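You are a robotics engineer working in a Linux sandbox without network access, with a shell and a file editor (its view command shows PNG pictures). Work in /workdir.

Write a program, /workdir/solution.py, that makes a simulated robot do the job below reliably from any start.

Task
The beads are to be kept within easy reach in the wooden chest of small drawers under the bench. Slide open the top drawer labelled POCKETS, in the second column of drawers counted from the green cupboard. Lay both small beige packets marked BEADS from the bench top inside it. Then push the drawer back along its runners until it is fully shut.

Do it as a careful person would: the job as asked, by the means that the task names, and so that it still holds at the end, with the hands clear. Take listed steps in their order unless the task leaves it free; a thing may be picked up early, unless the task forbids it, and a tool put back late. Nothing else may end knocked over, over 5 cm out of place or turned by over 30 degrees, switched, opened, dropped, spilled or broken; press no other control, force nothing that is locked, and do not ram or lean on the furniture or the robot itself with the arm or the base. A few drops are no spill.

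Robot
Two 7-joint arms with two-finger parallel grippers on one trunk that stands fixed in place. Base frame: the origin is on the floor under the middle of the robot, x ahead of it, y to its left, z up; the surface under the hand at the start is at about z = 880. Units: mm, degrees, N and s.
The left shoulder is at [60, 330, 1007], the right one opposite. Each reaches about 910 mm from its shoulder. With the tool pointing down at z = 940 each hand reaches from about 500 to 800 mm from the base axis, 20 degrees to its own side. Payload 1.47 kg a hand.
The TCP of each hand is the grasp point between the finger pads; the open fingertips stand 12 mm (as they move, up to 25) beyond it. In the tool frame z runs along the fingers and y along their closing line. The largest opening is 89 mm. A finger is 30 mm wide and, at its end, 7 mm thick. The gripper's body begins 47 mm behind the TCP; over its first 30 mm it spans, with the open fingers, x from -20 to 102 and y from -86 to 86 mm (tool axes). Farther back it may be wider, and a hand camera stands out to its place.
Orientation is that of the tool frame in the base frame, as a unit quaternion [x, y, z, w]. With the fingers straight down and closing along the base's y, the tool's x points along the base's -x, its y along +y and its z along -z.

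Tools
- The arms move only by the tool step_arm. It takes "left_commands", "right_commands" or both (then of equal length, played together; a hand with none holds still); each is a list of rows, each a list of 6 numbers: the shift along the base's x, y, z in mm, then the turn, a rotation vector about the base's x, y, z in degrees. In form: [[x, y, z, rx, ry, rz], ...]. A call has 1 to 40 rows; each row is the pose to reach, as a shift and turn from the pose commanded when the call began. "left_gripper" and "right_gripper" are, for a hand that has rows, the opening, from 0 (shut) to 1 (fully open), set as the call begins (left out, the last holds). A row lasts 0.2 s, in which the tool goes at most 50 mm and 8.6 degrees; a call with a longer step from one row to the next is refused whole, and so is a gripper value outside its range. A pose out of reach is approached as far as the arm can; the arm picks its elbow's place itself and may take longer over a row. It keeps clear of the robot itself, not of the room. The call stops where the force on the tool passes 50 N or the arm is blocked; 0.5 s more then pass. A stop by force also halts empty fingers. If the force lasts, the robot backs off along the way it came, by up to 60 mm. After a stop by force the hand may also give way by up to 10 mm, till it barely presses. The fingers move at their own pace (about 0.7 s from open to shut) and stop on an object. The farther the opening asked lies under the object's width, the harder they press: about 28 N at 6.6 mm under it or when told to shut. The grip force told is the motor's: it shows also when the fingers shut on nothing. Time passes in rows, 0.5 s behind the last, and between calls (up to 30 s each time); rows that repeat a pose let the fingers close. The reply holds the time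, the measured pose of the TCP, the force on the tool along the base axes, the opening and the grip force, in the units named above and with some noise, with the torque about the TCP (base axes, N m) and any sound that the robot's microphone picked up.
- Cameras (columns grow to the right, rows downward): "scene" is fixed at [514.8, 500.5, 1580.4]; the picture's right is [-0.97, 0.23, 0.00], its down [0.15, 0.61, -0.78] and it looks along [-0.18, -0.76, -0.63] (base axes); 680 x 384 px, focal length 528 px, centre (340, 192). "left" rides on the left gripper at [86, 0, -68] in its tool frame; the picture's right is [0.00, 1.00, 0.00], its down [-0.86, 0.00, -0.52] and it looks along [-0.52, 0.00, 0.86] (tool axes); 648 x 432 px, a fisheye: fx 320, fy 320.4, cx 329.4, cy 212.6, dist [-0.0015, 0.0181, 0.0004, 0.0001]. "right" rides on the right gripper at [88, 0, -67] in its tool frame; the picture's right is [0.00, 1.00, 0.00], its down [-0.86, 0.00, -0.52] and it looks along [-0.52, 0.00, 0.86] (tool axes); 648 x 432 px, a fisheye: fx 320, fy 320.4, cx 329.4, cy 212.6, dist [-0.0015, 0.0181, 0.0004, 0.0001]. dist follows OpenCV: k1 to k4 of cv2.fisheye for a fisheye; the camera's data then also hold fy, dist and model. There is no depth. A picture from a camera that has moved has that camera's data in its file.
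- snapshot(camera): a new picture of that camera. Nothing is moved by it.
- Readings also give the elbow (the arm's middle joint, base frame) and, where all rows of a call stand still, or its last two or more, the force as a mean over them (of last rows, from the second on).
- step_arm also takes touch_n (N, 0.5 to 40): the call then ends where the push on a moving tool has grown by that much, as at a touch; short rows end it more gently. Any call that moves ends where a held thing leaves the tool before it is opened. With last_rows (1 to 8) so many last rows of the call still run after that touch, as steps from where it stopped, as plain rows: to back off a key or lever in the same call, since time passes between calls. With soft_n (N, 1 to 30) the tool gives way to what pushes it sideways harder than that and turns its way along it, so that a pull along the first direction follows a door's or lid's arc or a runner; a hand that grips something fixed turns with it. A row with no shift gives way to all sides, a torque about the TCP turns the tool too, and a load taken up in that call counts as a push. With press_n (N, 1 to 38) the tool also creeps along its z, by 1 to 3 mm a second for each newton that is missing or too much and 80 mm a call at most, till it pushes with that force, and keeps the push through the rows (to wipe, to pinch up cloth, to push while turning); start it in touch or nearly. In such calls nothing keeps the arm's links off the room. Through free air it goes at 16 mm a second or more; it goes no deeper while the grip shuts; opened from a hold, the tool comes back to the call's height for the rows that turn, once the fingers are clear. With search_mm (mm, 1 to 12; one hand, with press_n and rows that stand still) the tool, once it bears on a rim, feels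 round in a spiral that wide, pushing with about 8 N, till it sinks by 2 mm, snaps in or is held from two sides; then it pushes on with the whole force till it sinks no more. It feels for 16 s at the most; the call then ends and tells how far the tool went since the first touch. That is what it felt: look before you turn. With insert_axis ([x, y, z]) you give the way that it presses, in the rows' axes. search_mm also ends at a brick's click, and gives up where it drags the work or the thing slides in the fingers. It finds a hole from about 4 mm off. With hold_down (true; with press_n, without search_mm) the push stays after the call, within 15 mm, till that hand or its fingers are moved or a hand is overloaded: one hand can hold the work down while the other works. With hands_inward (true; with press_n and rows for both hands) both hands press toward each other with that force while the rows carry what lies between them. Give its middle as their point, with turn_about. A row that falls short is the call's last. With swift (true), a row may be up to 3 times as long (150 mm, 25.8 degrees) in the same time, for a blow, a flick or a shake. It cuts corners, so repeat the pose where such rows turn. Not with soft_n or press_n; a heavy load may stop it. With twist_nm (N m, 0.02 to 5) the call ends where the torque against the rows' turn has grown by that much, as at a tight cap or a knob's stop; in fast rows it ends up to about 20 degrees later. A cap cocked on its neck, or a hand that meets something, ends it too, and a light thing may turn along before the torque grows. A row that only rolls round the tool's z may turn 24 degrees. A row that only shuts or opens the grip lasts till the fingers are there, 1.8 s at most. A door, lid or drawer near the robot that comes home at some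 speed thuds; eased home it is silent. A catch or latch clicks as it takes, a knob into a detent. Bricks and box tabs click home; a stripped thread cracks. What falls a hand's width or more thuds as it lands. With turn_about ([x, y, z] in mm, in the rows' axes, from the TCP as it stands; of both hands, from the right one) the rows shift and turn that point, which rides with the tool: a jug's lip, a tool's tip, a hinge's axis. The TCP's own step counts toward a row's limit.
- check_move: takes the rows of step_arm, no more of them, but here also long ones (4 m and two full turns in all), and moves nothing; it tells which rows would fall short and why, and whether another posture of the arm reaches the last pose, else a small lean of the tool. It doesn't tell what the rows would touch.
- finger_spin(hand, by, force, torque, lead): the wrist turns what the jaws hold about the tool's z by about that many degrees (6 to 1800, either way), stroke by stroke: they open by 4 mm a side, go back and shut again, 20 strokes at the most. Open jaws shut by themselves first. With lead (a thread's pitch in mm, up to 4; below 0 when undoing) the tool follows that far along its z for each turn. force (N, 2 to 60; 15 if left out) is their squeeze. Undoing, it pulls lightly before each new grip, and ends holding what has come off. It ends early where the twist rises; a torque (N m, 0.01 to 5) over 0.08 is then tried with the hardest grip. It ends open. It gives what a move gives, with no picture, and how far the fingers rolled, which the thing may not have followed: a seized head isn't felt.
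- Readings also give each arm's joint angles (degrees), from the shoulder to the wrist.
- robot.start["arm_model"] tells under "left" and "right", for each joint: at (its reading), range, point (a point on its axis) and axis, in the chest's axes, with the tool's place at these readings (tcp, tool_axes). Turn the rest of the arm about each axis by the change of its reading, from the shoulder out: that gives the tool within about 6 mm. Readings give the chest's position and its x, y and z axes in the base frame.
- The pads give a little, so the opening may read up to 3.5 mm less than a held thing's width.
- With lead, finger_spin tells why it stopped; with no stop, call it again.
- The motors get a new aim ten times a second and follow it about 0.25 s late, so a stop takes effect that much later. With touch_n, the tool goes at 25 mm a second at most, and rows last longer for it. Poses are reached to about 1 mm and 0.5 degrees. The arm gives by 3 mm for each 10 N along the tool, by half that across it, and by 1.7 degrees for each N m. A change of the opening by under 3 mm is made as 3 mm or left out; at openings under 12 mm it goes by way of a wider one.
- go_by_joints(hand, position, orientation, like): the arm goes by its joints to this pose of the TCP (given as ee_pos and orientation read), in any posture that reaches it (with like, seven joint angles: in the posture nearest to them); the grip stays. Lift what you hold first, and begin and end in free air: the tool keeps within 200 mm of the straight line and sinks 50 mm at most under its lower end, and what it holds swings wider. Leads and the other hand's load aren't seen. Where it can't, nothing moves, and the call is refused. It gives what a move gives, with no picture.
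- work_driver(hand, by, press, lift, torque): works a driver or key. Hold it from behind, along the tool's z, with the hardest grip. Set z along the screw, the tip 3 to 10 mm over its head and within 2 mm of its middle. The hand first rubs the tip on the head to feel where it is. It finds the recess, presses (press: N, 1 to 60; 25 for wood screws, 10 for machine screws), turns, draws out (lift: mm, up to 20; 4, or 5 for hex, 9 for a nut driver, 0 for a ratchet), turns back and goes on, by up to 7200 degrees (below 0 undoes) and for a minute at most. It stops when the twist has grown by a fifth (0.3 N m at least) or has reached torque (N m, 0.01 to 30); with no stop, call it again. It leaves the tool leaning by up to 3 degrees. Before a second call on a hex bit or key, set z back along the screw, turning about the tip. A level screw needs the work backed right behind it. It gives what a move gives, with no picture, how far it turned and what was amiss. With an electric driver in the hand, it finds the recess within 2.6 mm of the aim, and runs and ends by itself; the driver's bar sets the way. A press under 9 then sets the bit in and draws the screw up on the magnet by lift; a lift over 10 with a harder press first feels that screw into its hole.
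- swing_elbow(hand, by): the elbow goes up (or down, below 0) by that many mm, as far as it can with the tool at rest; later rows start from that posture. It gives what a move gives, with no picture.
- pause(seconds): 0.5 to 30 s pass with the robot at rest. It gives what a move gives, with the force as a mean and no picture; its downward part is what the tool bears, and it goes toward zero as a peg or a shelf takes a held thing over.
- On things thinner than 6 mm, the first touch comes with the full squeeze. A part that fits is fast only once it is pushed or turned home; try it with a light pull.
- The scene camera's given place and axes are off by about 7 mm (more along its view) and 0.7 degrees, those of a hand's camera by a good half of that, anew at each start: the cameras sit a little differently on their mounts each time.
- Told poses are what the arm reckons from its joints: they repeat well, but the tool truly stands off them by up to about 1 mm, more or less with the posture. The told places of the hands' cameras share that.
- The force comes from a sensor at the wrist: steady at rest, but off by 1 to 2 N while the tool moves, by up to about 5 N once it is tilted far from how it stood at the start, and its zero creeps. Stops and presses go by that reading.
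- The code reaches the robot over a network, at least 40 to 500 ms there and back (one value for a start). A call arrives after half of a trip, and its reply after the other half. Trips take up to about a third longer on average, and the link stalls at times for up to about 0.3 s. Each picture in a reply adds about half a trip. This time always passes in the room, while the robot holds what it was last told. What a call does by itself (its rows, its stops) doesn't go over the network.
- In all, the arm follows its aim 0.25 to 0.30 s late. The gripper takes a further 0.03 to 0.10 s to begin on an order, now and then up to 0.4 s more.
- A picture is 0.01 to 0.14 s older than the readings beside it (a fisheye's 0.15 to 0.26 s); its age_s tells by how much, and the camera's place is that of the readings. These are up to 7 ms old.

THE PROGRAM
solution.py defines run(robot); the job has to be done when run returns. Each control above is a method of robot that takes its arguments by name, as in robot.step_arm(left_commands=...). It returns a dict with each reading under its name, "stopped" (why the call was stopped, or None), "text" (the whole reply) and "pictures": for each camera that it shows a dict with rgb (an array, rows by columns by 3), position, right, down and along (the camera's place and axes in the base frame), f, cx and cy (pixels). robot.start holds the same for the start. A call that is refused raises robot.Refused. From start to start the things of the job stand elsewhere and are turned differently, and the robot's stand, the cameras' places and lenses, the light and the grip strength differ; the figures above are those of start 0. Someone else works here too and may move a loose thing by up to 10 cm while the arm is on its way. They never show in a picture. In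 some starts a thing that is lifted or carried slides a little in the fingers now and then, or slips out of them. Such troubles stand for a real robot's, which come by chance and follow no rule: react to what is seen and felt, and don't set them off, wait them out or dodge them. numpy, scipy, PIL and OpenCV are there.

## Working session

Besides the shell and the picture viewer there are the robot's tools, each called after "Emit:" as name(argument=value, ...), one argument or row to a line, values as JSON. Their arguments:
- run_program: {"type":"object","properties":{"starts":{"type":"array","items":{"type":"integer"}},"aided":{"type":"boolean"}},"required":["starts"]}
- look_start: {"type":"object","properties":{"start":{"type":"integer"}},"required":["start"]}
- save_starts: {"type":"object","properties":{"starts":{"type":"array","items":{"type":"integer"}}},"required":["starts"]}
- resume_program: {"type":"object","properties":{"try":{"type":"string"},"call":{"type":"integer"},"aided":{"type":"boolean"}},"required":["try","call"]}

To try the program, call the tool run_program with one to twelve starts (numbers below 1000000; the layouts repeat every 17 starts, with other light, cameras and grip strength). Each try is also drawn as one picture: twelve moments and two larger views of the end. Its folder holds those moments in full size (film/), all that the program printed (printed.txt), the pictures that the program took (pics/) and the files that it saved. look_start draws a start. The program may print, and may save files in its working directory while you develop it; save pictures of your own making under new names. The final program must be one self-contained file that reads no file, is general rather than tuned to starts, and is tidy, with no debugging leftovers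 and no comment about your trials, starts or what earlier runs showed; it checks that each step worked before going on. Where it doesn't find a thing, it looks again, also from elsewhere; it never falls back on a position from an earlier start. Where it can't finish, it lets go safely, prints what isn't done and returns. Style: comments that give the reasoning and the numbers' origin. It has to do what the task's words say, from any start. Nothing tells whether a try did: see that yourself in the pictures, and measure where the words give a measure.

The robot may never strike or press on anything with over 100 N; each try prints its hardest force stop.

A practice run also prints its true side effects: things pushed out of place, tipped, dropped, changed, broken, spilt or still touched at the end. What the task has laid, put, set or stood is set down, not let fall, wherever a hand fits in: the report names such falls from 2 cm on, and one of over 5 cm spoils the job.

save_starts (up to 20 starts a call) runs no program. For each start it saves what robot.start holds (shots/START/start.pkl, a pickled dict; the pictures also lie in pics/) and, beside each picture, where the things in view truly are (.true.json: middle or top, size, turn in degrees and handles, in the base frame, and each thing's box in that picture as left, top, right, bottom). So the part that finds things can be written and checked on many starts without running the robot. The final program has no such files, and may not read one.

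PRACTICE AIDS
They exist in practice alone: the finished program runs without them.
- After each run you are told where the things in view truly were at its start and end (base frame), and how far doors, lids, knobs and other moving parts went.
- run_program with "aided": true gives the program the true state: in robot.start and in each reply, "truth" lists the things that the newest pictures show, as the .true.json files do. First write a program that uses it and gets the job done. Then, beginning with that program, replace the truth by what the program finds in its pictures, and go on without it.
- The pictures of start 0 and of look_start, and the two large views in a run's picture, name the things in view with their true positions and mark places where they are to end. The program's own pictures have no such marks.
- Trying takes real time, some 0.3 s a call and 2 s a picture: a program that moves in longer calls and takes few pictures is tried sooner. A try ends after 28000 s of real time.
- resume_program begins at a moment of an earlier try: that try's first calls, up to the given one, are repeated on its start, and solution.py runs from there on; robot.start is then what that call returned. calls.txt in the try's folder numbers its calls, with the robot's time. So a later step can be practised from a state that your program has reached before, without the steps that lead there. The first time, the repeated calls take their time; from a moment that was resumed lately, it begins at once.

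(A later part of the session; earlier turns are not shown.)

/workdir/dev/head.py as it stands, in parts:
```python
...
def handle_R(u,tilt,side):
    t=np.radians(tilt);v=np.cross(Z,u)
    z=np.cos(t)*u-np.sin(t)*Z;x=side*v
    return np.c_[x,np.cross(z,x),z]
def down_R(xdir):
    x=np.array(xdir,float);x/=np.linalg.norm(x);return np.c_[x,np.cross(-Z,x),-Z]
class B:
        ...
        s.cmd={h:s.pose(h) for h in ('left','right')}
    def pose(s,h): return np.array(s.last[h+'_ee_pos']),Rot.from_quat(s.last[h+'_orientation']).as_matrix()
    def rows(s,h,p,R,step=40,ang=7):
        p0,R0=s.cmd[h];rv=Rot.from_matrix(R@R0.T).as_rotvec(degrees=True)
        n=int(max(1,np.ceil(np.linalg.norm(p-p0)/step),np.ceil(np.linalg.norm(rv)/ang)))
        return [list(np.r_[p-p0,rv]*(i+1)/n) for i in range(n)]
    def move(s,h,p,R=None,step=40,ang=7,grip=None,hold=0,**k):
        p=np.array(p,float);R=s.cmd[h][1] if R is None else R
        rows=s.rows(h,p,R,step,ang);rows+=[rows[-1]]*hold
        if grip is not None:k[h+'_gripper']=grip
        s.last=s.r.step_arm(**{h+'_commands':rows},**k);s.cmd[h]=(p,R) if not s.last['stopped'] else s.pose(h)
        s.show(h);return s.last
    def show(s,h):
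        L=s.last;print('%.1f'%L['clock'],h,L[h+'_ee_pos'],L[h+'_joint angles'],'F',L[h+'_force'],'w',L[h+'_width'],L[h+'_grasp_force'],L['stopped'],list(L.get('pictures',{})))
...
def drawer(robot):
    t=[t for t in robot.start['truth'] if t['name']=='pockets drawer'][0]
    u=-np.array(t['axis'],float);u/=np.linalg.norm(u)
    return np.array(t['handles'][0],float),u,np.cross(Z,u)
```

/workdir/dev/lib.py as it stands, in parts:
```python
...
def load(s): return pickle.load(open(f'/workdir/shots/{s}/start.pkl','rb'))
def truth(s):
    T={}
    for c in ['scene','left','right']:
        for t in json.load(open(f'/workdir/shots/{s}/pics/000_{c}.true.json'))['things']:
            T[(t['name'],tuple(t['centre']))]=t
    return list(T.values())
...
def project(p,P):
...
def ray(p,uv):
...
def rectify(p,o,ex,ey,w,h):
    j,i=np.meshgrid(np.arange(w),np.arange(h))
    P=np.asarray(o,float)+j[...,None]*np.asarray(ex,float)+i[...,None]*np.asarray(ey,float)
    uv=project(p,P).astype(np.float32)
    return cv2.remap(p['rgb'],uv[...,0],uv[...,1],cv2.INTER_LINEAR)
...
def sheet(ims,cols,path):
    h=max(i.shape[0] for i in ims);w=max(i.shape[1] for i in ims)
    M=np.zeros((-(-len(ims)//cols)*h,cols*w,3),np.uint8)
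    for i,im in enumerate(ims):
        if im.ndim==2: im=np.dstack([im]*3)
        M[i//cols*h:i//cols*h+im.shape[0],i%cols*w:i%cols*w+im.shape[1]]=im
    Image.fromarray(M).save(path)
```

View /workdir/m.png

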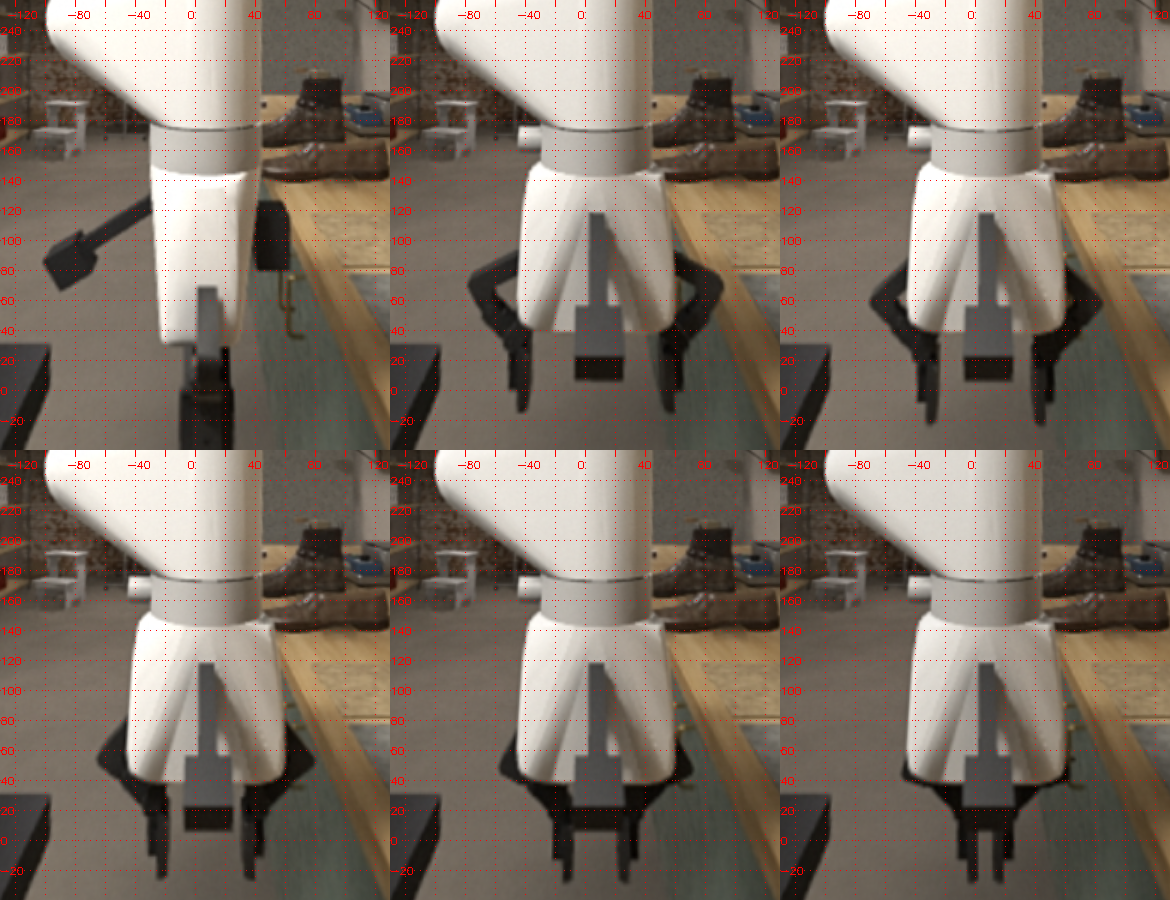

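```bash
cd /workdir; cat dev/head.py > solution.py; cat >> solution.py <<'E'
def run(robot):
    b=B(robot);H,u,v=drawer(robot)
    def probe(h,name,p0,d,dist):
        p0=np.array(p0,float);d=np.array(d,float)
        b.cmd[h]=(b.pose(h)[0],b.cmd[h][1]);b.move(h,p0,step=20,hold=1);f0=np.array(b.last[h+'_force'])
        r=b.move(h,p0+d*dist,step=max(1,dist/39),touch_n=3)
        print('##',name,np.array(r[h+'_ee_pos'])-H*[1,1,0],np.array(r[h+'_force'])-f0,r['stopped'] is not None)
        b.cmd[h]=(b.pose(h)[0],R if h=='right' else RL);b.move(h,p0,step=20,hold=1)
    R=handle_R(u,0,1)
    b.move('left',[250,600,1100],grip=0)
    b.move('right',H-160*u+150*Z,handle_R(u,30,1),grip=0)
    b.move('right',H-100*u+117*Z,R)
    probe('right','bench edge (+26)',H-80*u+117*Z,u,39)
    probe('right','front (+26)',H-20*u+35*Z,u,39) if b.move('right',H-90*u+35*Z) else 0
    b.move('right',H-90*u+35*Z)
    R=handle_R(u,30,1)
    b.move('right',H-90*u+0*Z,R,grip=.4)
    G=H-10*R[:,2]
    b.move('right',G,step=10);b.move('right',G,grip=0,hold=3)
    for D in (50,100,150,200,250,280):
        Q=handle_R(u,30+min(25,max(0,D-50)/6),1)
        r=b.move('right',H-D*u-10*Q[:,2],Q,step=10,ang=2)
    b.move('right',b.cmd['right'][0],grip=.3,hold=3)
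    b.move('right',b.cmd['right'][0]-50*Q[:,2]);b.move('right',b.cmd['right'][0]+150*Z)
    b.move('right',[330,-300,1100],down_R([0,1,0]))
    t=robot.snapshot(camera='scene')['truth'];print('##',[x for x in t if 'pockets' in x['name']])
    O=H-280*u;O[2]=0
    RL=down_R([0,1,0])
    b.move('left',O+150*u+1000*Z,RL)
    probe('left','floor',O+150*u+745*Z,-Z,39)
    probe('left','wall right',O+150*u-70*v+805*Z,-v,39)
    b.move('left',O+150*u+850*Z)
    probe('left','wall top',O+150*u-111*v+845*Z,-Z,39)
    probe('left','wall top',O+150*u+111*v+845*Z,-Z,39)
    b.move('left',O+150*u+850*Z)
    probe('left','wall left',O+150*u+70*v+805*Z,v,39)
    probe('left','inner front',O+90*u+803*Z,-u,39)
    b.move('left',O+90*u+880*Z)
    probe('left','panel top',O+39*u+875*Z,-Z,39)
    b.move('left',O+150*u+1000*Z)
    RL=down_R([0,1,0]);b.move('left',[620,420,1000],RL)
    probe('left','bench top',[620,420,925],-Z,39)
E
```

```text
(no output)
```

Emit:
run_program(
  starts=[2],
  aided=true,
)

```text
start 2: the program ran to its end; ended at 147 s after 55 calls; force stops 0; side effects: none; picture: runs/004_start2/film.png
truly, at the start (base frame, mm): pockets drawer middle [755.0, 169.0, 732.0], slid to 0.0 (shut 0.0, open 328.0); sealed beads packet middle [584.0, 237.0, 889.0], turned 31.0 degrees; sealed beads packet middle [648.0, 83.0, 889.0], turned -14.0 degrees; heat press power key middle [750.0, 20.0, 967.0], slid to -0.0 (shut 0.0, open 3.0); transfer film middle [640.0, 540.0, 880.0], turned -90.0 degrees; transfer film middle [640.0, 640.0, 880.0], turned -90.0 degrees
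truly, at the end (base frame, mm): pockets drawer middle [484.0, 169.0, 732.0], slid to 271.7 (shut 0.0, open 328.0); sealed beads packet middle [584.0, 237.0, 889.0], turned 31.0 degrees; pockets drawer inside top [543.0, 169.0, 699.0], turned -90.0 degrees; sealed beads packet middle [648.0, 83.0, 889.0], turned -14.0 degrees; transfer film middle [640.0, 540.0, 880.0], turned -90.0 degrees; transfer film middle [640.0, 640.0, 880.0], turned -90.0 degrees; hooks drawer middle [756.0, 429.0, 732.0], slid to 0.0 (shut 0.0, open 328.0); stiff felt sleeve middle [640.0, -280.0, 882.0], turned -90.0 degrees; snap fastener middle [620.0, 770.0, 883.0], turned 180.0 degrees; snap fastener middle [660.0, 770.0, 883.0], turned 180.0 degrees; lace drawer middle [756.0, 690.0, 732.0], slid to 0.0 (shut 0.0, open 328.0); snap fastener middle [700.0, 770.0, 883.0], turned 180.0 degrees; chalk drawer middle [756.0, 429.0, 581.0], slid to 0.0 (shut 0.0, open 328.0); stiff felt sleeve middle [640.0, -500.0, 882.0], turned -90.0 degrees; heat press middle [930.0, 170.0, 960.0], turned -90.0 degrees; heat press platen middle [890.0, 230.0, 1139.0], turned to 0.0 degrees (shut 42.0, open 0.0)
truly, parts that move: pockets drawer slides from 0 (shut) to 328 (open) mm: 0 at the start, 0 to 271.7 on the way, 271.7 at the end; heat press power key slides from 0 (shut) to 3 (open) mm: -0 at the start, -0 to -0 on the way, -0 at the end; collars drawer slides from 0 (shut) to 328 (open) mm: 0 at the start, 0 to 0 on the way, 0 at the end; hooks drawer slides from 0 (shut) to 328 (open) mm: 0 at the start, 0 to 0 on the way, 0 at the end; wax drawer slides from 0 (shut) to 328 (open) mm: 0 at the start, 0 to 0 on the way, 0 at the end; heat press heat dial turns from 0 (shut) to 120 (open) degrees: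 60 at the start, 60 to 60 on the way, 60 at the end; polish drawer slides from 0 (shut) to 328 (open) mm: 0 at the start, 0 to 0 on the way, 0 at the end; chalk drawer slides from 0 (shut) to 328 (open) mm: 0 at the start, 0 to 0 on the way, 0 at the end
114.2 left [429.8, 264.7, 804.6] [-33.4, -0.2, 43.4, 148.0, 0.2, 32.2, 99.7] F [0.1, -0.5, -0.1] w 0.0 13.9 stopped in row 30 (left hand): the force on the tool changed by as much as was asked; the commanded pose now lies on the row's line, as far along as the tool got []
## wall left [-130.2   95.7  804.6] [ 0.1 -0.2 -0.3] True
115.5 left [429.4, 238.9, 805.4] [-31.2, 0.8, 45.0, 147.0, -1.1, 32.5, 104.5] F [0.3, -0.3, -0.1] w 0.0 13.9 None []
117.5 left [369.7, 169.6, 802.5] [-22.3, -6.7, 51.2, 153.2, 9.9, 31.5, 110.0] F [0.1, -0.3, 0.0] w 0.0 14.0 None []
121.2 left [359.2, 169.1, 803.0] [-20.3, -9.2, 50.6, 154.8, 13.5, 31.8, 108.3] F [0.4, -0.2, -0.4] w 0.0 13.7 stopped in row 15 (left hand): the force on the tool changed by as much as was asked; the commanded pose now lies on the row's line, as far along as the tool got []
## inner front [-200.8    0.1  803. ] [ 0.3  0.1 -0.4] True
122.4 left [370.4, 169.1, 802.7] [-22.3, -6.6, 51.0, 153.0, 9.7, 31.5, 110.1] F [-0.1, -0.2, -0.2] w 0.0 13.6 None []
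123.6 left [369.1, 169.1, 880.2] [-16.3, -22.2, 43.6, 148.5, 19.9, 49.5, 101.7] F [-0.3, -0.2, 0.2] w 0.0 14.1 None []
125.2 left [319.9, 169.4, 874.7] [-8.9, -32.2, 41.4, 156.0, 26.4, 52.4, 100.8] F [0.2, -0.3, 0.2] w 0.0 13.7 None []
131.4 left [320.3, 169.3, 850.1] [-9.7, -28.2, 43.9, 158.0, 26.8, 46.5, 101.2] F [-0.2, -0.1, 0.6] w 0.0 14.0 stopped in row 27 (left hand): the force on the tool changed by as much as was asked; the commanded pose now lies on the row's line, as far along as the tool got []
## panel top [-239.7    0.3  850.1] [-0.4  0.2  0.4] True
132.8 left [318.3, 169.1, 874.8] [-8.5, -32.5, 41.3, 156.2, 26.5, 52.5, 100.9] F [0.1, -0.3, 0.0] w 0.0 13.4 None []
134.7 left [429.6, 169.3, 999.7] [-19.9, -18.2, 38.8, 125.7, 12.1, 69.2, 103.0] F [0.2, -0.2, 0.2] w 0.0 14.6 None []
137.8 left [619.2, 418.8, 1000.1] [-29.6, 19.3, 25.0, 88.5, -8.5, 74.0, 86.3] F [0.0, -0.3, 0.1] w 0.0 13.9 None []
140.5 left [619.7, 421.0, 925.1] [-31.7, 22.5, 26.4, 97.1, -11.1, 63.0, 87.9] F [0.1, -0.3, 0.3] w 0.0 14.0 None []
145.9 left [620.3, 421.5, 904.1] [-31.3, 23.9, 25.8, 98.7, -11.7, 60.2, 88.3] F [-0.1, -0.4, 0.9] w 0.0 14.1 stopped in row 23 (left hand): the force on the tool changed by as much as was asked; the commanded pose now lies on the row's line, as far along as the tool got []
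## bench top [ 60.3 252.5 904.1] [-0.2 -0.1  0.6] True
147.3 left [619.7, 420.0, 925.4] [-31.1, 22.4, 25.9, 97.1, -10.8, 63.0, 87.9] F [-0.1, -0.1, -0.1] w 0.0 14.2 None []
```

```bash
cd /workdir/runs/004_start2; grep '##' printed.txt | cut -c1-200; grep -n right printed.txt | cut -c1-130 | sed -n '11,26p'
```

```text
## bench edge (+26) [-54.4  -0.1 860. ] [-0.1 -0.2  0.1] True
## front (+26) [  5.7  -0.5 776.9] [-0.7 -0.1  0. ] True
## [{'name': 'pockets drawer', 'centre': [484.0, 169.0, 732.0], 'handles': [[288.0, 169.0, 743.0], [288.0, 169.0, 743.0]], 'moves': 'slides', 'axis': [-1.0, 0.0, 0.0], 'now': 271.7, 'shut_open': [0.0,
## floor [-129.     0.7  722.8] [ 0.   0.1 -0.2] True
## wall right [-130.2  -96.8  804.9] [0.3 0.8 0. ] True
## wall top [-129.6 -110.7  817.6] [-0.2  0.1  0.6] True
## wall top [-130.2  110.5  817.5] [ 0.2 -0.1  0. ] True
## wall left [-130.2   95.7  804.6] [ 0.1 -0.2 -0.3] True
## inner front [-200.8    0.1  803. ] [ 0.3  0.1 -0.4] True
## panel top [-239.7    0.3  850.1] [-0.4  0.2  0.4] True
## bench top [ 60.3 252.5 904.1] [-0.2 -0.1  0.6] True
14:31.3 right [469.6, 170.2, 743.8] [48.1, 50.2, 19.4, 99.0, -102.9, 61.8, 49.4] F [-1.9, -0.2, 1.2] w 35.9 0.0 None []
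15:33.9 right [551.4, 169.0, 748.7] [43.6, 54.7, 16.6, 88.8, -104.8, 55.1, 42.9] F [-1.6, -0.3, 1.2] w 35.9 0.1 None []
16:35.9 right [551.2, 169.0, 748.2] [43.6, 54.8, 16.6, 88.8, -104.8, 55.1, 42.6] F [-2.4, -0.6, 1.3] w 9.6 22.7 None []
17:37.6 right [506.1, 169.0, 748.0] [45.4, 51.7, 18.8, 95.4, -104.5, 59.4, 46.5] F [4.3, 2.8, 1.2] w 9.6 22.8 None []
18:39.4 right [456.9, 169.0, 749.7] [44.1, 47.1, 22.9, 100.6, -96.6, 57.0, 42.8] F [4.9, 3.9, 1.3] w 9.6 22.6 None []
19:41.2 right [409.6, 168.9, 751.7] [42.2, 43.6, 27.2, 104.6, -88.1, 54.5, 38.6] F [5.2, 3.2, -0.7] w 9.9 23.1 None []
20:42.9 right [360.9, 168.9, 753.3] [40.3, 40.9, 31.5, 108.1, -79.8, 52.4, 34.7] F [6.1, 2.5, 1.0] w 9.9 23.0 None []
21:44.7 right [311.4, 169.0, 753.6] [43.7, 39.0, 33.2, 111.6, -78.4, 54.7, 39.2] F [5.9, 1.0, 1.6] w 9.9 23.3 None []
22:46.1 right [281.2, 168.9, 753.7] [44.6, 38.8, 35.8, 113.1, -78.1, 57.1, 41.9] F [6.1, 0.4, 2.1] w 9.9 23.2 None []
23:48.4 right [281.3, 168.8, 753.7] [44.6, 38.8, 35.8, 113.1, -78.0, 57.1, 41.8] F [-1.1, -0.2, 0.7] w 26.5 0.0 None []
24:49.6 right [245.3, 169.2, 792.8] [44.9, 32.9, 40.0, 115.5, -71.4, 59.4, 40.1] F [-1.0, -0.3, 0.7] w 26.5 0.1 None []
25:50.6 right [245.5, 168.6, 817.2] [41.6, 30.5, 43.9, 115.9, -69.4, 61.0, 37.6] F [-1.2, 0.1, 0.8] w 26.5 0.0 None []
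26:54.1 right [329.8, -300.2, 975.7] [21.5, -42.3, -12.7, 150.2, -8.6, 71.5, -75.2] F [-0.3, 0.0, -0.1] w 26.5 0.1 None []
35:## wall right [-130.2  -96.8  804.9] [0.3 0.8 0. ] True
```

```bash
cd /workdir; sed -n '14,26p' runs/004_start2/calls.txt; cat dev/head.py > solution.py; cat >> solution.py <<'E'
def brief(r):
    print('   >>',[l for l in r['text'].split('\n') if not l.startswith(('left_','right_','chest','clock'))],r['stopped'], [k for k in r if not k.startswith(('left_','right_','chest','clock'))])
def run(robot):
    b=B(robot);H,u,v=np.array([560,169,743.]),np.array([1,0,0.]),np.array([0,1,0.])
    b.show('right');b.show('left');print(b.last['left_elbow'])
    for D in (50,100,150,200,250,280):
        Q=handle_R(u,30+min(25,max(0,D-50)/6),1)
        r=b.move('right',H-D*u-10*Q[:,2],Q,step=10,ang=2,hold=2);print('   want',b.cmd['right'][0],Rot.from_matrix(b.pose('right')[1]@Q.T).as_rotvec(degrees=True),r['right_torque']);brief(r)
    brief(b.move('right',b.cmd['right'][0],grip=.3,hold=3))
    brief(b.move('right',b.cmd['right'][0]-50*Q[:,2]))
    brief(robot.check_move(right_commands=b.rows('right',b.cmd['right'][0]+150*Z,Q)))
    brief(b.move('right',b.cmd['right'][0]+150*Z))
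    robot.snapshot(camera='scene')
E
```

```text
14 35.9 s step_arm
15 37.6 s step_arm
16 39.4 s step_arm
17 41.2 s step_arm
18 42.9 s step_arm
19 44.7 s step_arm
20 46.1 s step_arm
21 48.4 s step_arm
22 49.6 s step_arm
23 50.6 s step_arm
24 54.1 s step_arm
25 54.4 s snapshot
26 58.0 s step_arm
```

Emit:
resume_program(
  try="004_start2",
  call=14,
  aided=true,
)

```text
start 2: the program ran to its end; ended at 54 s after 11 calls; force stops 0; side effects: none; picture: runs/005_start2/film.png
truly, at the start (base frame, mm): pockets drawer middle [755.0, 169.0, 732.0], slid to 0.0 (shut 0.0, open 328.0); sealed beads packet middle [584.0, 237.0, 889.0], turned 31.0 degrees; sealed beads packet middle [648.0, 83.0, 889.0], turned -14.0 degrees; heat press power key middle [750.0, 20.0, 967.0], slid to -0.0 (shut 0.0, open 3.0); transfer film middle [640.0, 540.0, 880.0], turned -90.0 degrees; transfer film middle [640.0, 640.0, 880.0], turned -90.0 degrees
truly, at the end (base frame, mm): pockets drawer middle [484.0, 169.0, 732.0], slid to 271.6 (shut 0.0, open 328.0); sealed beads packet middle [584.0, 237.0, 889.0], turned 31.0 degrees; pockets drawer inside top [543.0, 169.0, 699.0], turned -90.0 degrees; sealed beads packet middle [648.0, 83.0, 889.0], turned -14.0 degrees
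truly, parts that move: pockets drawer slides from 0 (shut) to 328 (open) mm: 0 at the start, 0 to 271.6 on the way, 271.6 at the end; heat press power key slides from 0 (shut) to 3 (open) mm: -0 at the start, -0 to -0 on the way, -0 at the end; collars drawer slides from 0 (shut) to 328 (open) mm: 0 at the start, 0 to 0 on the way, 0 at the end; hooks drawer slides from 0 (shut) to 328 (open) mm: 0 at the start, 0 to 0 on the way, 0 at the end; wax drawer slides from 0 (shut) to 328 (open) mm: 0 at the start, 0 to 0 on the way, 0 at the end; heat press heat dial turns from 0 (shut) to 120 (open) degrees: 60 at the start, 60 to 60 on the way, 60 at the end; polish drawer slides from 0 (shut) to 328 (open) mm: 0 at the start, 0 to 0 on the way, 0 at the end; chalk drawer slides from 0 (shut) to 328 (open) mm: 0 at the start, 0 to 0 on the way, 0 at the end
tool's z of", 'truth', 'pictures']
44.7 right [361.4, 168.8, 753.4] [40.4, 40.9, 31.5, 108.0, -79.9, 52.6, 35.0] F [6.1, 1.4, 1.4] w 9.9 23.2 None []
   want [354.3 169.  751.2] [-0.5 -1.1  0. ] [-0.47, -0.22, 0.44]
   >> ["right joints allow a turn about the tool's z of: [140.0, -210.0]"] None ['stopped', 'text', "right joints allow a turn about the tool's z of", 'truth', 'pictures']
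46.9 right [311.2, 168.9, 753.5] [43.6, 39.1, 33.2, 111.5, -78.3, 54.7, 39.2] F [6.1, 0.8, 2.0] w 9.9 22.5 None []
   want [304.3 169.  751.2] [-0.4 -0.7  0.1] [-0.34, -0.19, 0.33]
   >> ["right joints allow a turn about the tool's z of: [130.0, -210.0]"] None ['stopped', 'text', "right joints allow a turn about the tool's z of", 'truth', 'pictures']
48.7 right [281.2, 168.9, 753.5] [44.6, 38.8, 35.8, 113.0, -78.0, 57.1, 41.9] F [6.3, 0.8, 2.3] w 9.9 22.5 None []
   want [274.3 169.  751.2] [-0.4 -0.7  0.1] [-0.33, -0.19, 0.36]
   >> ["right joints allow a turn about the tool's z of: [130.0, -220.0]"] None ['stopped', 'text', "right joints allow a turn about the tool's z of", 'truth', 'pictures']
51.1 right [281.2, 168.9, 753.5] [44.6, 38.8, 35.8, 113.0, -77.9, 57.0, 41.7] F [-1.1, -0.2, 0.7] w 26.5 0.0 None []
   >> ["right joints allow a turn about the tool's z of: [130.0, -210.0]"] None ['stopped', 'text', "right joints allow a turn about the tool's z of", 'truth', 'pictures']
52.4 right [245.3, 169.4, 792.3] [45.0, 32.9, 39.8, 115.7, -71.8, 59.2, 41.0] F [-0.9, -0.3, 0.6] w 26.5 0.0 None []
   >> ["right joints allow a turn about the tool's z of: [140.0, -210.0]"] None ['stopped', 'text', "right joints allow a turn about the tool's z of", 'truth', 'pictures']
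   >> ['right hand would fall short: row 1, 2, 3, 4 (row 1: the arm would meet the other arm; short by 13.0 mm and 0.0 degrees; no clear posture reaches the last pose from here; it does with the tool turned by [0.0, 15.0, 0.0] degrees about the base axes)'] None ['stopped', 'text', 'right hand would fall short', 'truth', 'pictures']
53.6 right [245.4, 168.7, 817.1] [43.7, 29.5, 41.4, 116.2, -68.6, 59.8, 38.2] F [-1.2, 0.1, 1.0] w 26.5 0.1 None []
   >> ['right hand out of reach, approached as far as the arm can: row 1 (row 1: the arm would meet the other arm; short by 13.0 mm and 0.0 degrees)', "right joints allow a turn about the tool's z of: [140.0, -210.0]"] None ['stopped', 'text', 'right hand out of reach, approached as far as the arm can', "right joints allow a turn about the tool's z of", 'truth', 'pictures']
```

```bash
cd /workdir/dev; cat > a.py <<'E'
from lib import *
from scipy.spatial.transform import Rotation as Rot
ims=[]
for s,h in [(9,'left'),(11,'right')]:
    d=load(s);p=d['pictures'][h];R=Rot.from_quat(d[h+'_orientation']).as_matrix();t=np.array(d[h+'_ee_pos'])
    k=3;x0,y0=90,240
    im=cv2.resize(p['rgb'][y0:420,x0:560],None,fx=k,fy=k,interpolation=cv2.INTER_CUBIC)
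    im=(255*(im/255.)**.55).astype(np.uint8)
    for sg in (1,-1):
        for P in [(15,44.4,13),(-15,44.4,13),(15,51,13),(15,44.4,-25),(-15,44.4,-25)]:
            uv=project(p,t+R@(np.array(P)*[1,sg,1]));cv2.circle(im,(int((uv[0]-x0+.5)*k),int((uv[1]-y0+.5)*k)),3,(255,0,0),-1)
    for x in range(100,560,20): cv2.putText(im,str(x),((x-x0)*k,16),0,.35,(0,0,255));cv2.line(im,((x-x0)*k,0),((x-x0)*k,6),(0,0,255))
    for y in range(240,420,20): cv2.putText(im,str(y),(8,(y-y0)*k+4),0,.35,(0,0,255));cv2.line(im,(0,(y-y0)*k),(6,(y-y0)*k),(0,0,255))
    ims.append(im)
sheet(ims,1,'/workdir/m.png')
E
python3 a.py
```

```text
(no output)
```

View /workdir/m.png

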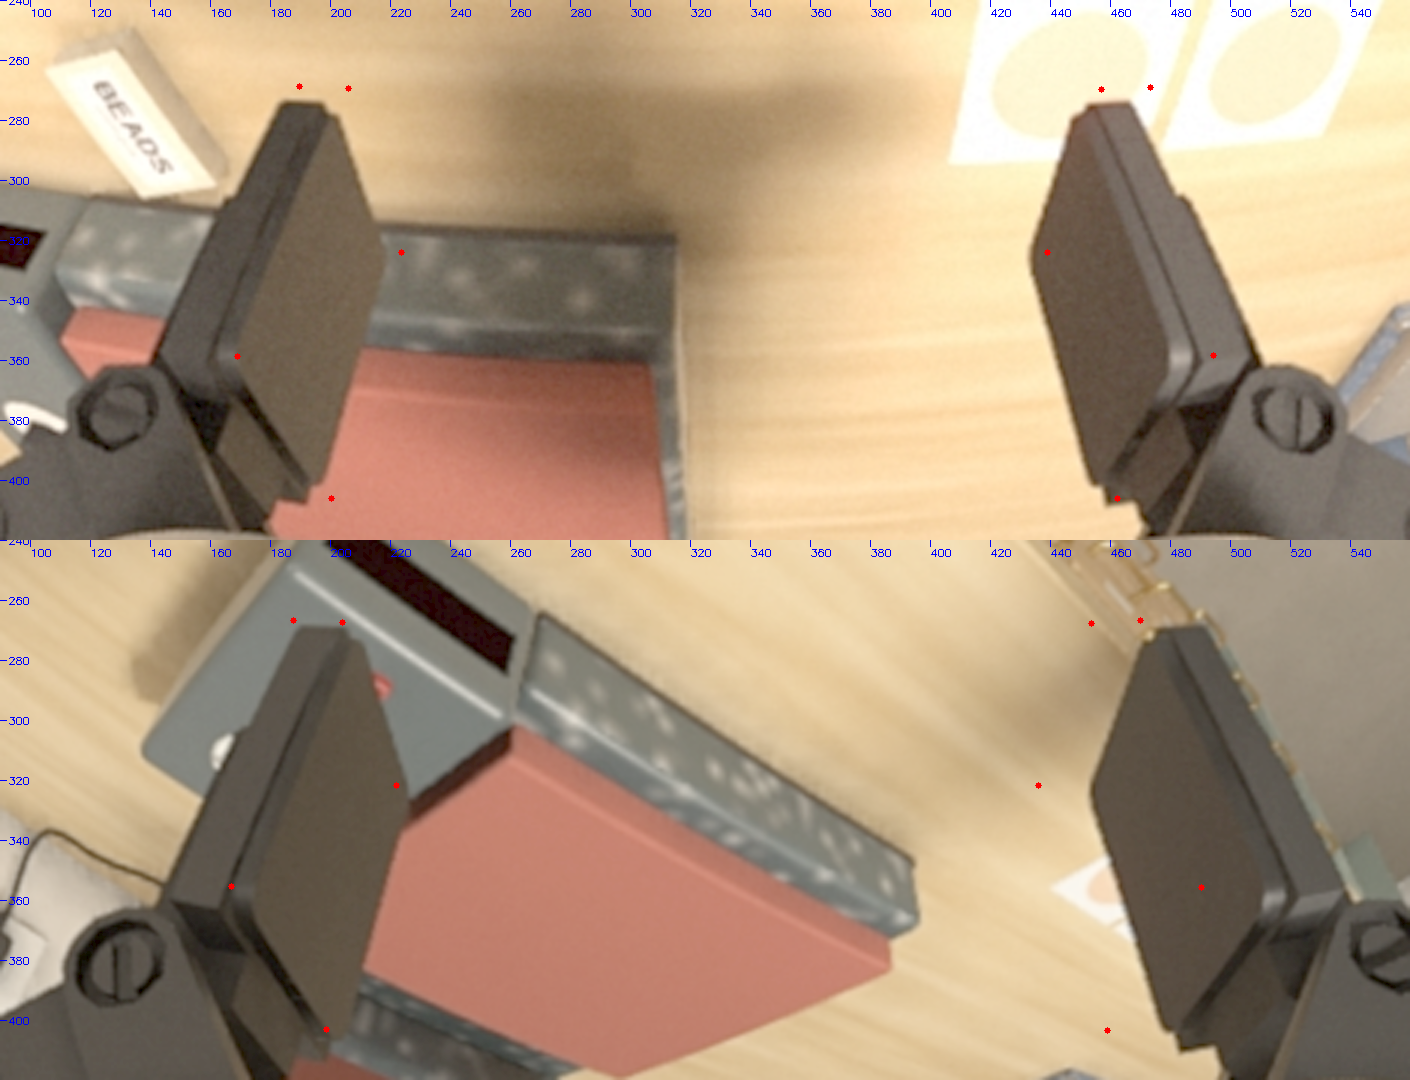

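Emit:
save_starts(
  starts=[17,18,19,20,21,22,23,24,25,26,27,28,29,30,31,32,33,34,35,36],
)

```text
shots/17: start.pkl, pics/000_scene.true.json, pics/000_right.true.json, pics/000_left.true.json
shots/18: start.pkl, pics/000_scene.true.json, pics/000_right.true.json, pics/000_left.true.json
shots/19: start.pkl, pics/000_scene.true.json, pics/000_right.true.json, pics/000_left.true.json
shots/20: start.pkl, pics/000_scene.true.json, pics/000_right.true.json, pics/000_left.true.json
shots/21: start.pkl, pics/000_scene.true.json, pics/000_right.true.json, pics/000_left.true.json
shots/22: start.pkl, pics/000_scene.true.json, pics/000_right.true.json, pics/000_left.true.json
shots/23: start.pkl, pics/000_scene.true.json, pics/000_right.true.json, pics/000_left.true.json
shots/24: start.pkl, pics/000_scene.true.json, pics/000_right.true.json, pics/000_left.true.json
shots/25: start.pkl, pics/000_scene.true.json, pics/000_right.true.json, pics/000_left.true.json
shots/26: start.pkl, pics/000_scene.true.json, pics/000_right.true.json, pics/000_left.true.json
shots/27: start.pkl, pics/000_scene.true.json, pics/000_right.true.json, pics/000_left.true.json
shots/28: start.pkl, pics/000_scene.true.json, pics/000_right.true.json, pics/000_left.true.json
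shots/29: start.pkl, pics/000_scene.true.json, pics/000_right.true.json, pics/000_left.true.json
shots/30: start.pkl, pics/000_scene.true.json, pics/000_right.true.json, pics/000_left.true.json
shots/31: start.pkl, pics/000_scene.true.json, pics/000_right.true.json, pics/000_left.true.json
shots/32: start.pkl, pics/000_scene.true.json, pics/000_right.true.json, pics/000_left.true.json
shots/33: start.pkl, pics/000_scene.true.json, pics/000_right.true.json, pics/000_left.true.json
shots/34: start.pkl, pics/000_scene.true.json, pics/000_right.true.json, pics/000_left.true.json
shots/35: start.pkl, pics/000_scene.true.json, pics/000_right.true.json, pics/000_left.true.json
shots/36: start.pkl, pics/000_scene.true.json, pics/000_right.true.json, pics/000_left.true.json
```

Emit:
save_starts(
  starts=[37,38,39,40,41,42,43,44,45,46,47,48,49,50],
)

```text
shots/37: start.pkl, pics/000_scene.true.json, pics/000_right.true.json, pics/000_left.true.json
shots/38: start.pkl, pics/000_scene.true.json, pics/000_right.true.json, pics/000_left.true.json
shots/39: start.pkl, pics/000_scene.true.json, pics/000_right.true.json, pics/000_left.true.json
shots/40: start.pkl, pics/000_scene.true.json, pics/000_right.true.json, pics/000_left.true.json
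shots/41: start.pkl, pics/000_scene.true.json, pics/000_right.true.json, pics/000_left.true.json
shots/42: start.pkl, pics/000_scene.true.json, pics/000_right.true.json, pics/000_left.true.json
shots/43: start.pkl, pics/000_scene.true.json, pics/000_right.true.json, pics/000_left.true.json
shots/44: start.pkl, pics/000_scene.true.json, pics/000_right.true.json, pics/000_left.true.json
shots/45: start.pkl, pics/000_scene.true.json, pics/000_right.true.json, pics/000_left.true.json
shots/46: start.pkl, pics/000_scene.true.json, pics/000_right.true.json, pics/000_left.true.json
shots/47: start.pkl, pics/000_scene.true.json, pics/000_right.true.json, pics/000_left.true.json
shots/48: start.pkl, pics/000_scene.true.json, pics/000_right.true.json, pics/000_left.true.json
shots/49: start.pkl, pics/000_scene.true.json, pics/000_right.true.json, pics/000_left.true.json
shots/50: start.pkl, pics/000_scene.true.json, pics/000_right.true.json, pics/000_left.true.json
```

```bash
cd /workdir/dev; cat > calib.py <<'E'
from lib import *
from scipy.spatial.transform import Rotation as Rot
from scipy.optimize import minimize
from scipy.ndimage import map_coordinates
np.set_printoptions(precision=1,suppress=True,linewidth=200)
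def toolpic(d,h):
    p=dict(d['pictures'][h]);R=Rot.from_quat(d[h+'_orientation']).as_matrix();t=np.array(d[h+'_ee_pos'])
    p['position']=R.T@(p['position']-t)
    for k in('right','down','along'):p[k]=R.T@p[k]
    p['L']=cv2.GaussianBlur(np.log(p['rgb'].max(2).astype(np.float32)+10),(0,0),.8)
    return p
def samples(V):
    A=[];B=[]
    for sg in (1,-1):
        W=V*[1,sg,1]
        for a,b in zip(W[:-1],W[1:]):
            n=max(2,int(np.linalg.norm(b-a)/1.5))
            for t in (np.arange(n)+.5)/n: A.append(a+(b-a)*t);B.append((b-a)*sg)
    return np.array(A),np.array(B)
def score(p,A,B,T,w=1.5):
    uv0=project(p,A);tg=project(p,A+B*.01)-uv0;tg/=np.linalg.norm(tg,axis=1)[:,None];n=np.c_[tg[:,1],-tg[:,0]]
    uv=project(p,A[None]-T[:,None])
    g=lambda q:map_coordinates(p['L'],[q[...,1],q[...,0]],order=1,mode='nearest')
    return np.tanh((g(uv+w*n)-g(uv-w*n))/.5).mean(1)
def fit(p,V):
    A,B=samples(V);t=np.zeros(3)
    for st,k,w in((1.5,8,3),(.5,4,1.5),(.2,3,1.5)):
        T=t+st*np.mgrid[-k:k+1,-k:k+1,-k:k+1].reshape(3,-1).T
        s=score(p,A,B,T,w);t=T[s.argmax()]
    return t,s.max()
if __name__=='__main__':
    ps=[toolpic(load(s),h) for s in range(51) for h in('left','right')]
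    p=ps[18];q=dict(p);q['position']=p['position']+[1.5,2.5,-1]
    V=[]
    for uv,x in [((454,400),-14),((433,324),-14),((447,279),14),((452,274),15),((466,273.5),15),((481,304),15),((486,307),15),((508,358),15)]:
        d=ray(q,uv);V.append(q['position']+d*(x-q['position'][0])/d[0])
    V=np.array(V);print(V)
    for it in range(3):
        F=[fit(p,V) for p in ps];T=np.array([f[0] for f in F]);S=np.array([f[1] for f in F])
        print('mean',T.mean(0),'sd',T.std(0),'score',np.sort(S)[[0,1,2,10,50]]*100)
        # shift the model so the mean offset is zero, then polish the vertices
        m=T.mean(0);m[1]=0;V=V-m;T=T-m
        def cost(x):
            W=V.copy();W[:,1:]+=x.reshape(-1,2);A,B=samples(W)
            return -np.mean([score(p,A,B,t[None])[0] for p,t in list(zip(ps,T))[::4]])+.0005*x@x
        r=minimize(cost,np.zeros(16),method='Powell',options=dict(maxiter=2,xtol=.05));V[:,1:]+=r.x.reshape(-1,2)
        print(V.round(1).tolist())
    np.save('T.npy',T)
E
time python3 calib.py
```

```text
[[-14.   44.8 -23.2]
 [-14.   44.7  12.4]
 [ 14.   43.1  10. ]
 [ 15.   45.3  11.4]
 [ 15.   50.8  11.2]
 [ 15.   51.1  -4. ]
 [ 15.   52.4  -5.5]
 [ 15.   52.2 -25.8]]
mean [-0.9  0.5  1.8] sd [3.  2.4 4. ] score [58.3 60.6 60.7 67.  79.5]
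[[-13.1, 43.8, -25.4], [-13.1, 44.4, 10.3], [14.9, 43.2, 8.1], [15.9, 45.6, 9.6], [15.9, 51.2, 9.6], [15.9, 51.6, -5.9], [15.9, 52.5, -7.4], [15.9, 52.6, -27.7]]
mean [-0.   0.5  0.1] sd [3.  2.4 4.1] score [66.3 67.7 68.8 76.9 87. ]
[[-13.1, 43.9, -25.5], [-13.1, 44.3, 10.2], [14.9, 43.2, 8.0], [15.9, 45.9, 9.6], [15.9, 51.4, 9.5], [15.9, 51.5, -5.9], [15.9, 52.4, -7.4], [15.9, 52.6, -27.7]]
mean [-0.   0.5  0. ] sd [3.  2.4 4.1] score [66.2 67.7 69.2 77.1 87. ]
[[-13.1, 43.9, -25.6], [-13.1, 44.3, 10.0], [14.9, 43.2, 8.0], [15.9, 46.0, 9.6], [15.9, 51.4, 9.5], [15.9, 51.5, -5.8], [15.9, 52.4, -7.4], [15.9, 52.6, -27.7]]
real	0m35.007s
user	0m31.649s
sys	0m3.380s
```

```bash
cd /workdir/dev; cat > a.py <<'E'
from lib import *
from scipy.spatial.transform import Rotation as Rot
T=np.load('T.npy');ims=[];acc=[]
for s in range(51):
    d=load(s)
    for i,h in enumerate(('left','right')):
        p=dict(d['pictures'][h]);R=Rot.from_quat(d[h+'_orientation']).as_matrix();p['position']=p['position']+R@T[2*s+i]
        for t in truth(s):
            if 'beads' not in t['name']:continue
            c=np.array(t['centre'])+[0,0,9];a=np.radians(t['yaw']);e=np.array([np.cos(a),np.sin(a),0]);f=np.array([e[1],-e[0],0])
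            uv=project(p,c)
            if not(40<uv[0]<610 and 20<uv[1]<400) or np.linalg.norm(c-p['position'])>470:continue
            im=rectify(p,c-60*e-45*f,e,f,121,91).copy()
            if im[25:65,25:95].max(2).min()>60 or np.linalg.norm(c-p['position'])<330: acc.append(rectify(p,c-45*e-30*f,e/6,f/6,541,361))
            for x in(20,100):
                for y in(20,70):im[y,x]=(255,0,0)
            ims.append(im)
print(len(ims),len(acc))
sheet(ims[:96],12,'/workdir/m.png')
m=np.median(np.array(acc),0).astype(np.uint8)
M=np.array(Image.open('/workdir/m.png'));out=np.zeros((M.shape[0]+361,M.shape[1],3),np.uint8);out[:M.shape[0]]=M;out[M.shape[0]:,:541]=m
Image.fromarray(out).save('/workdir/m.png')
E
python3 a.py
```

```text
84 53
```

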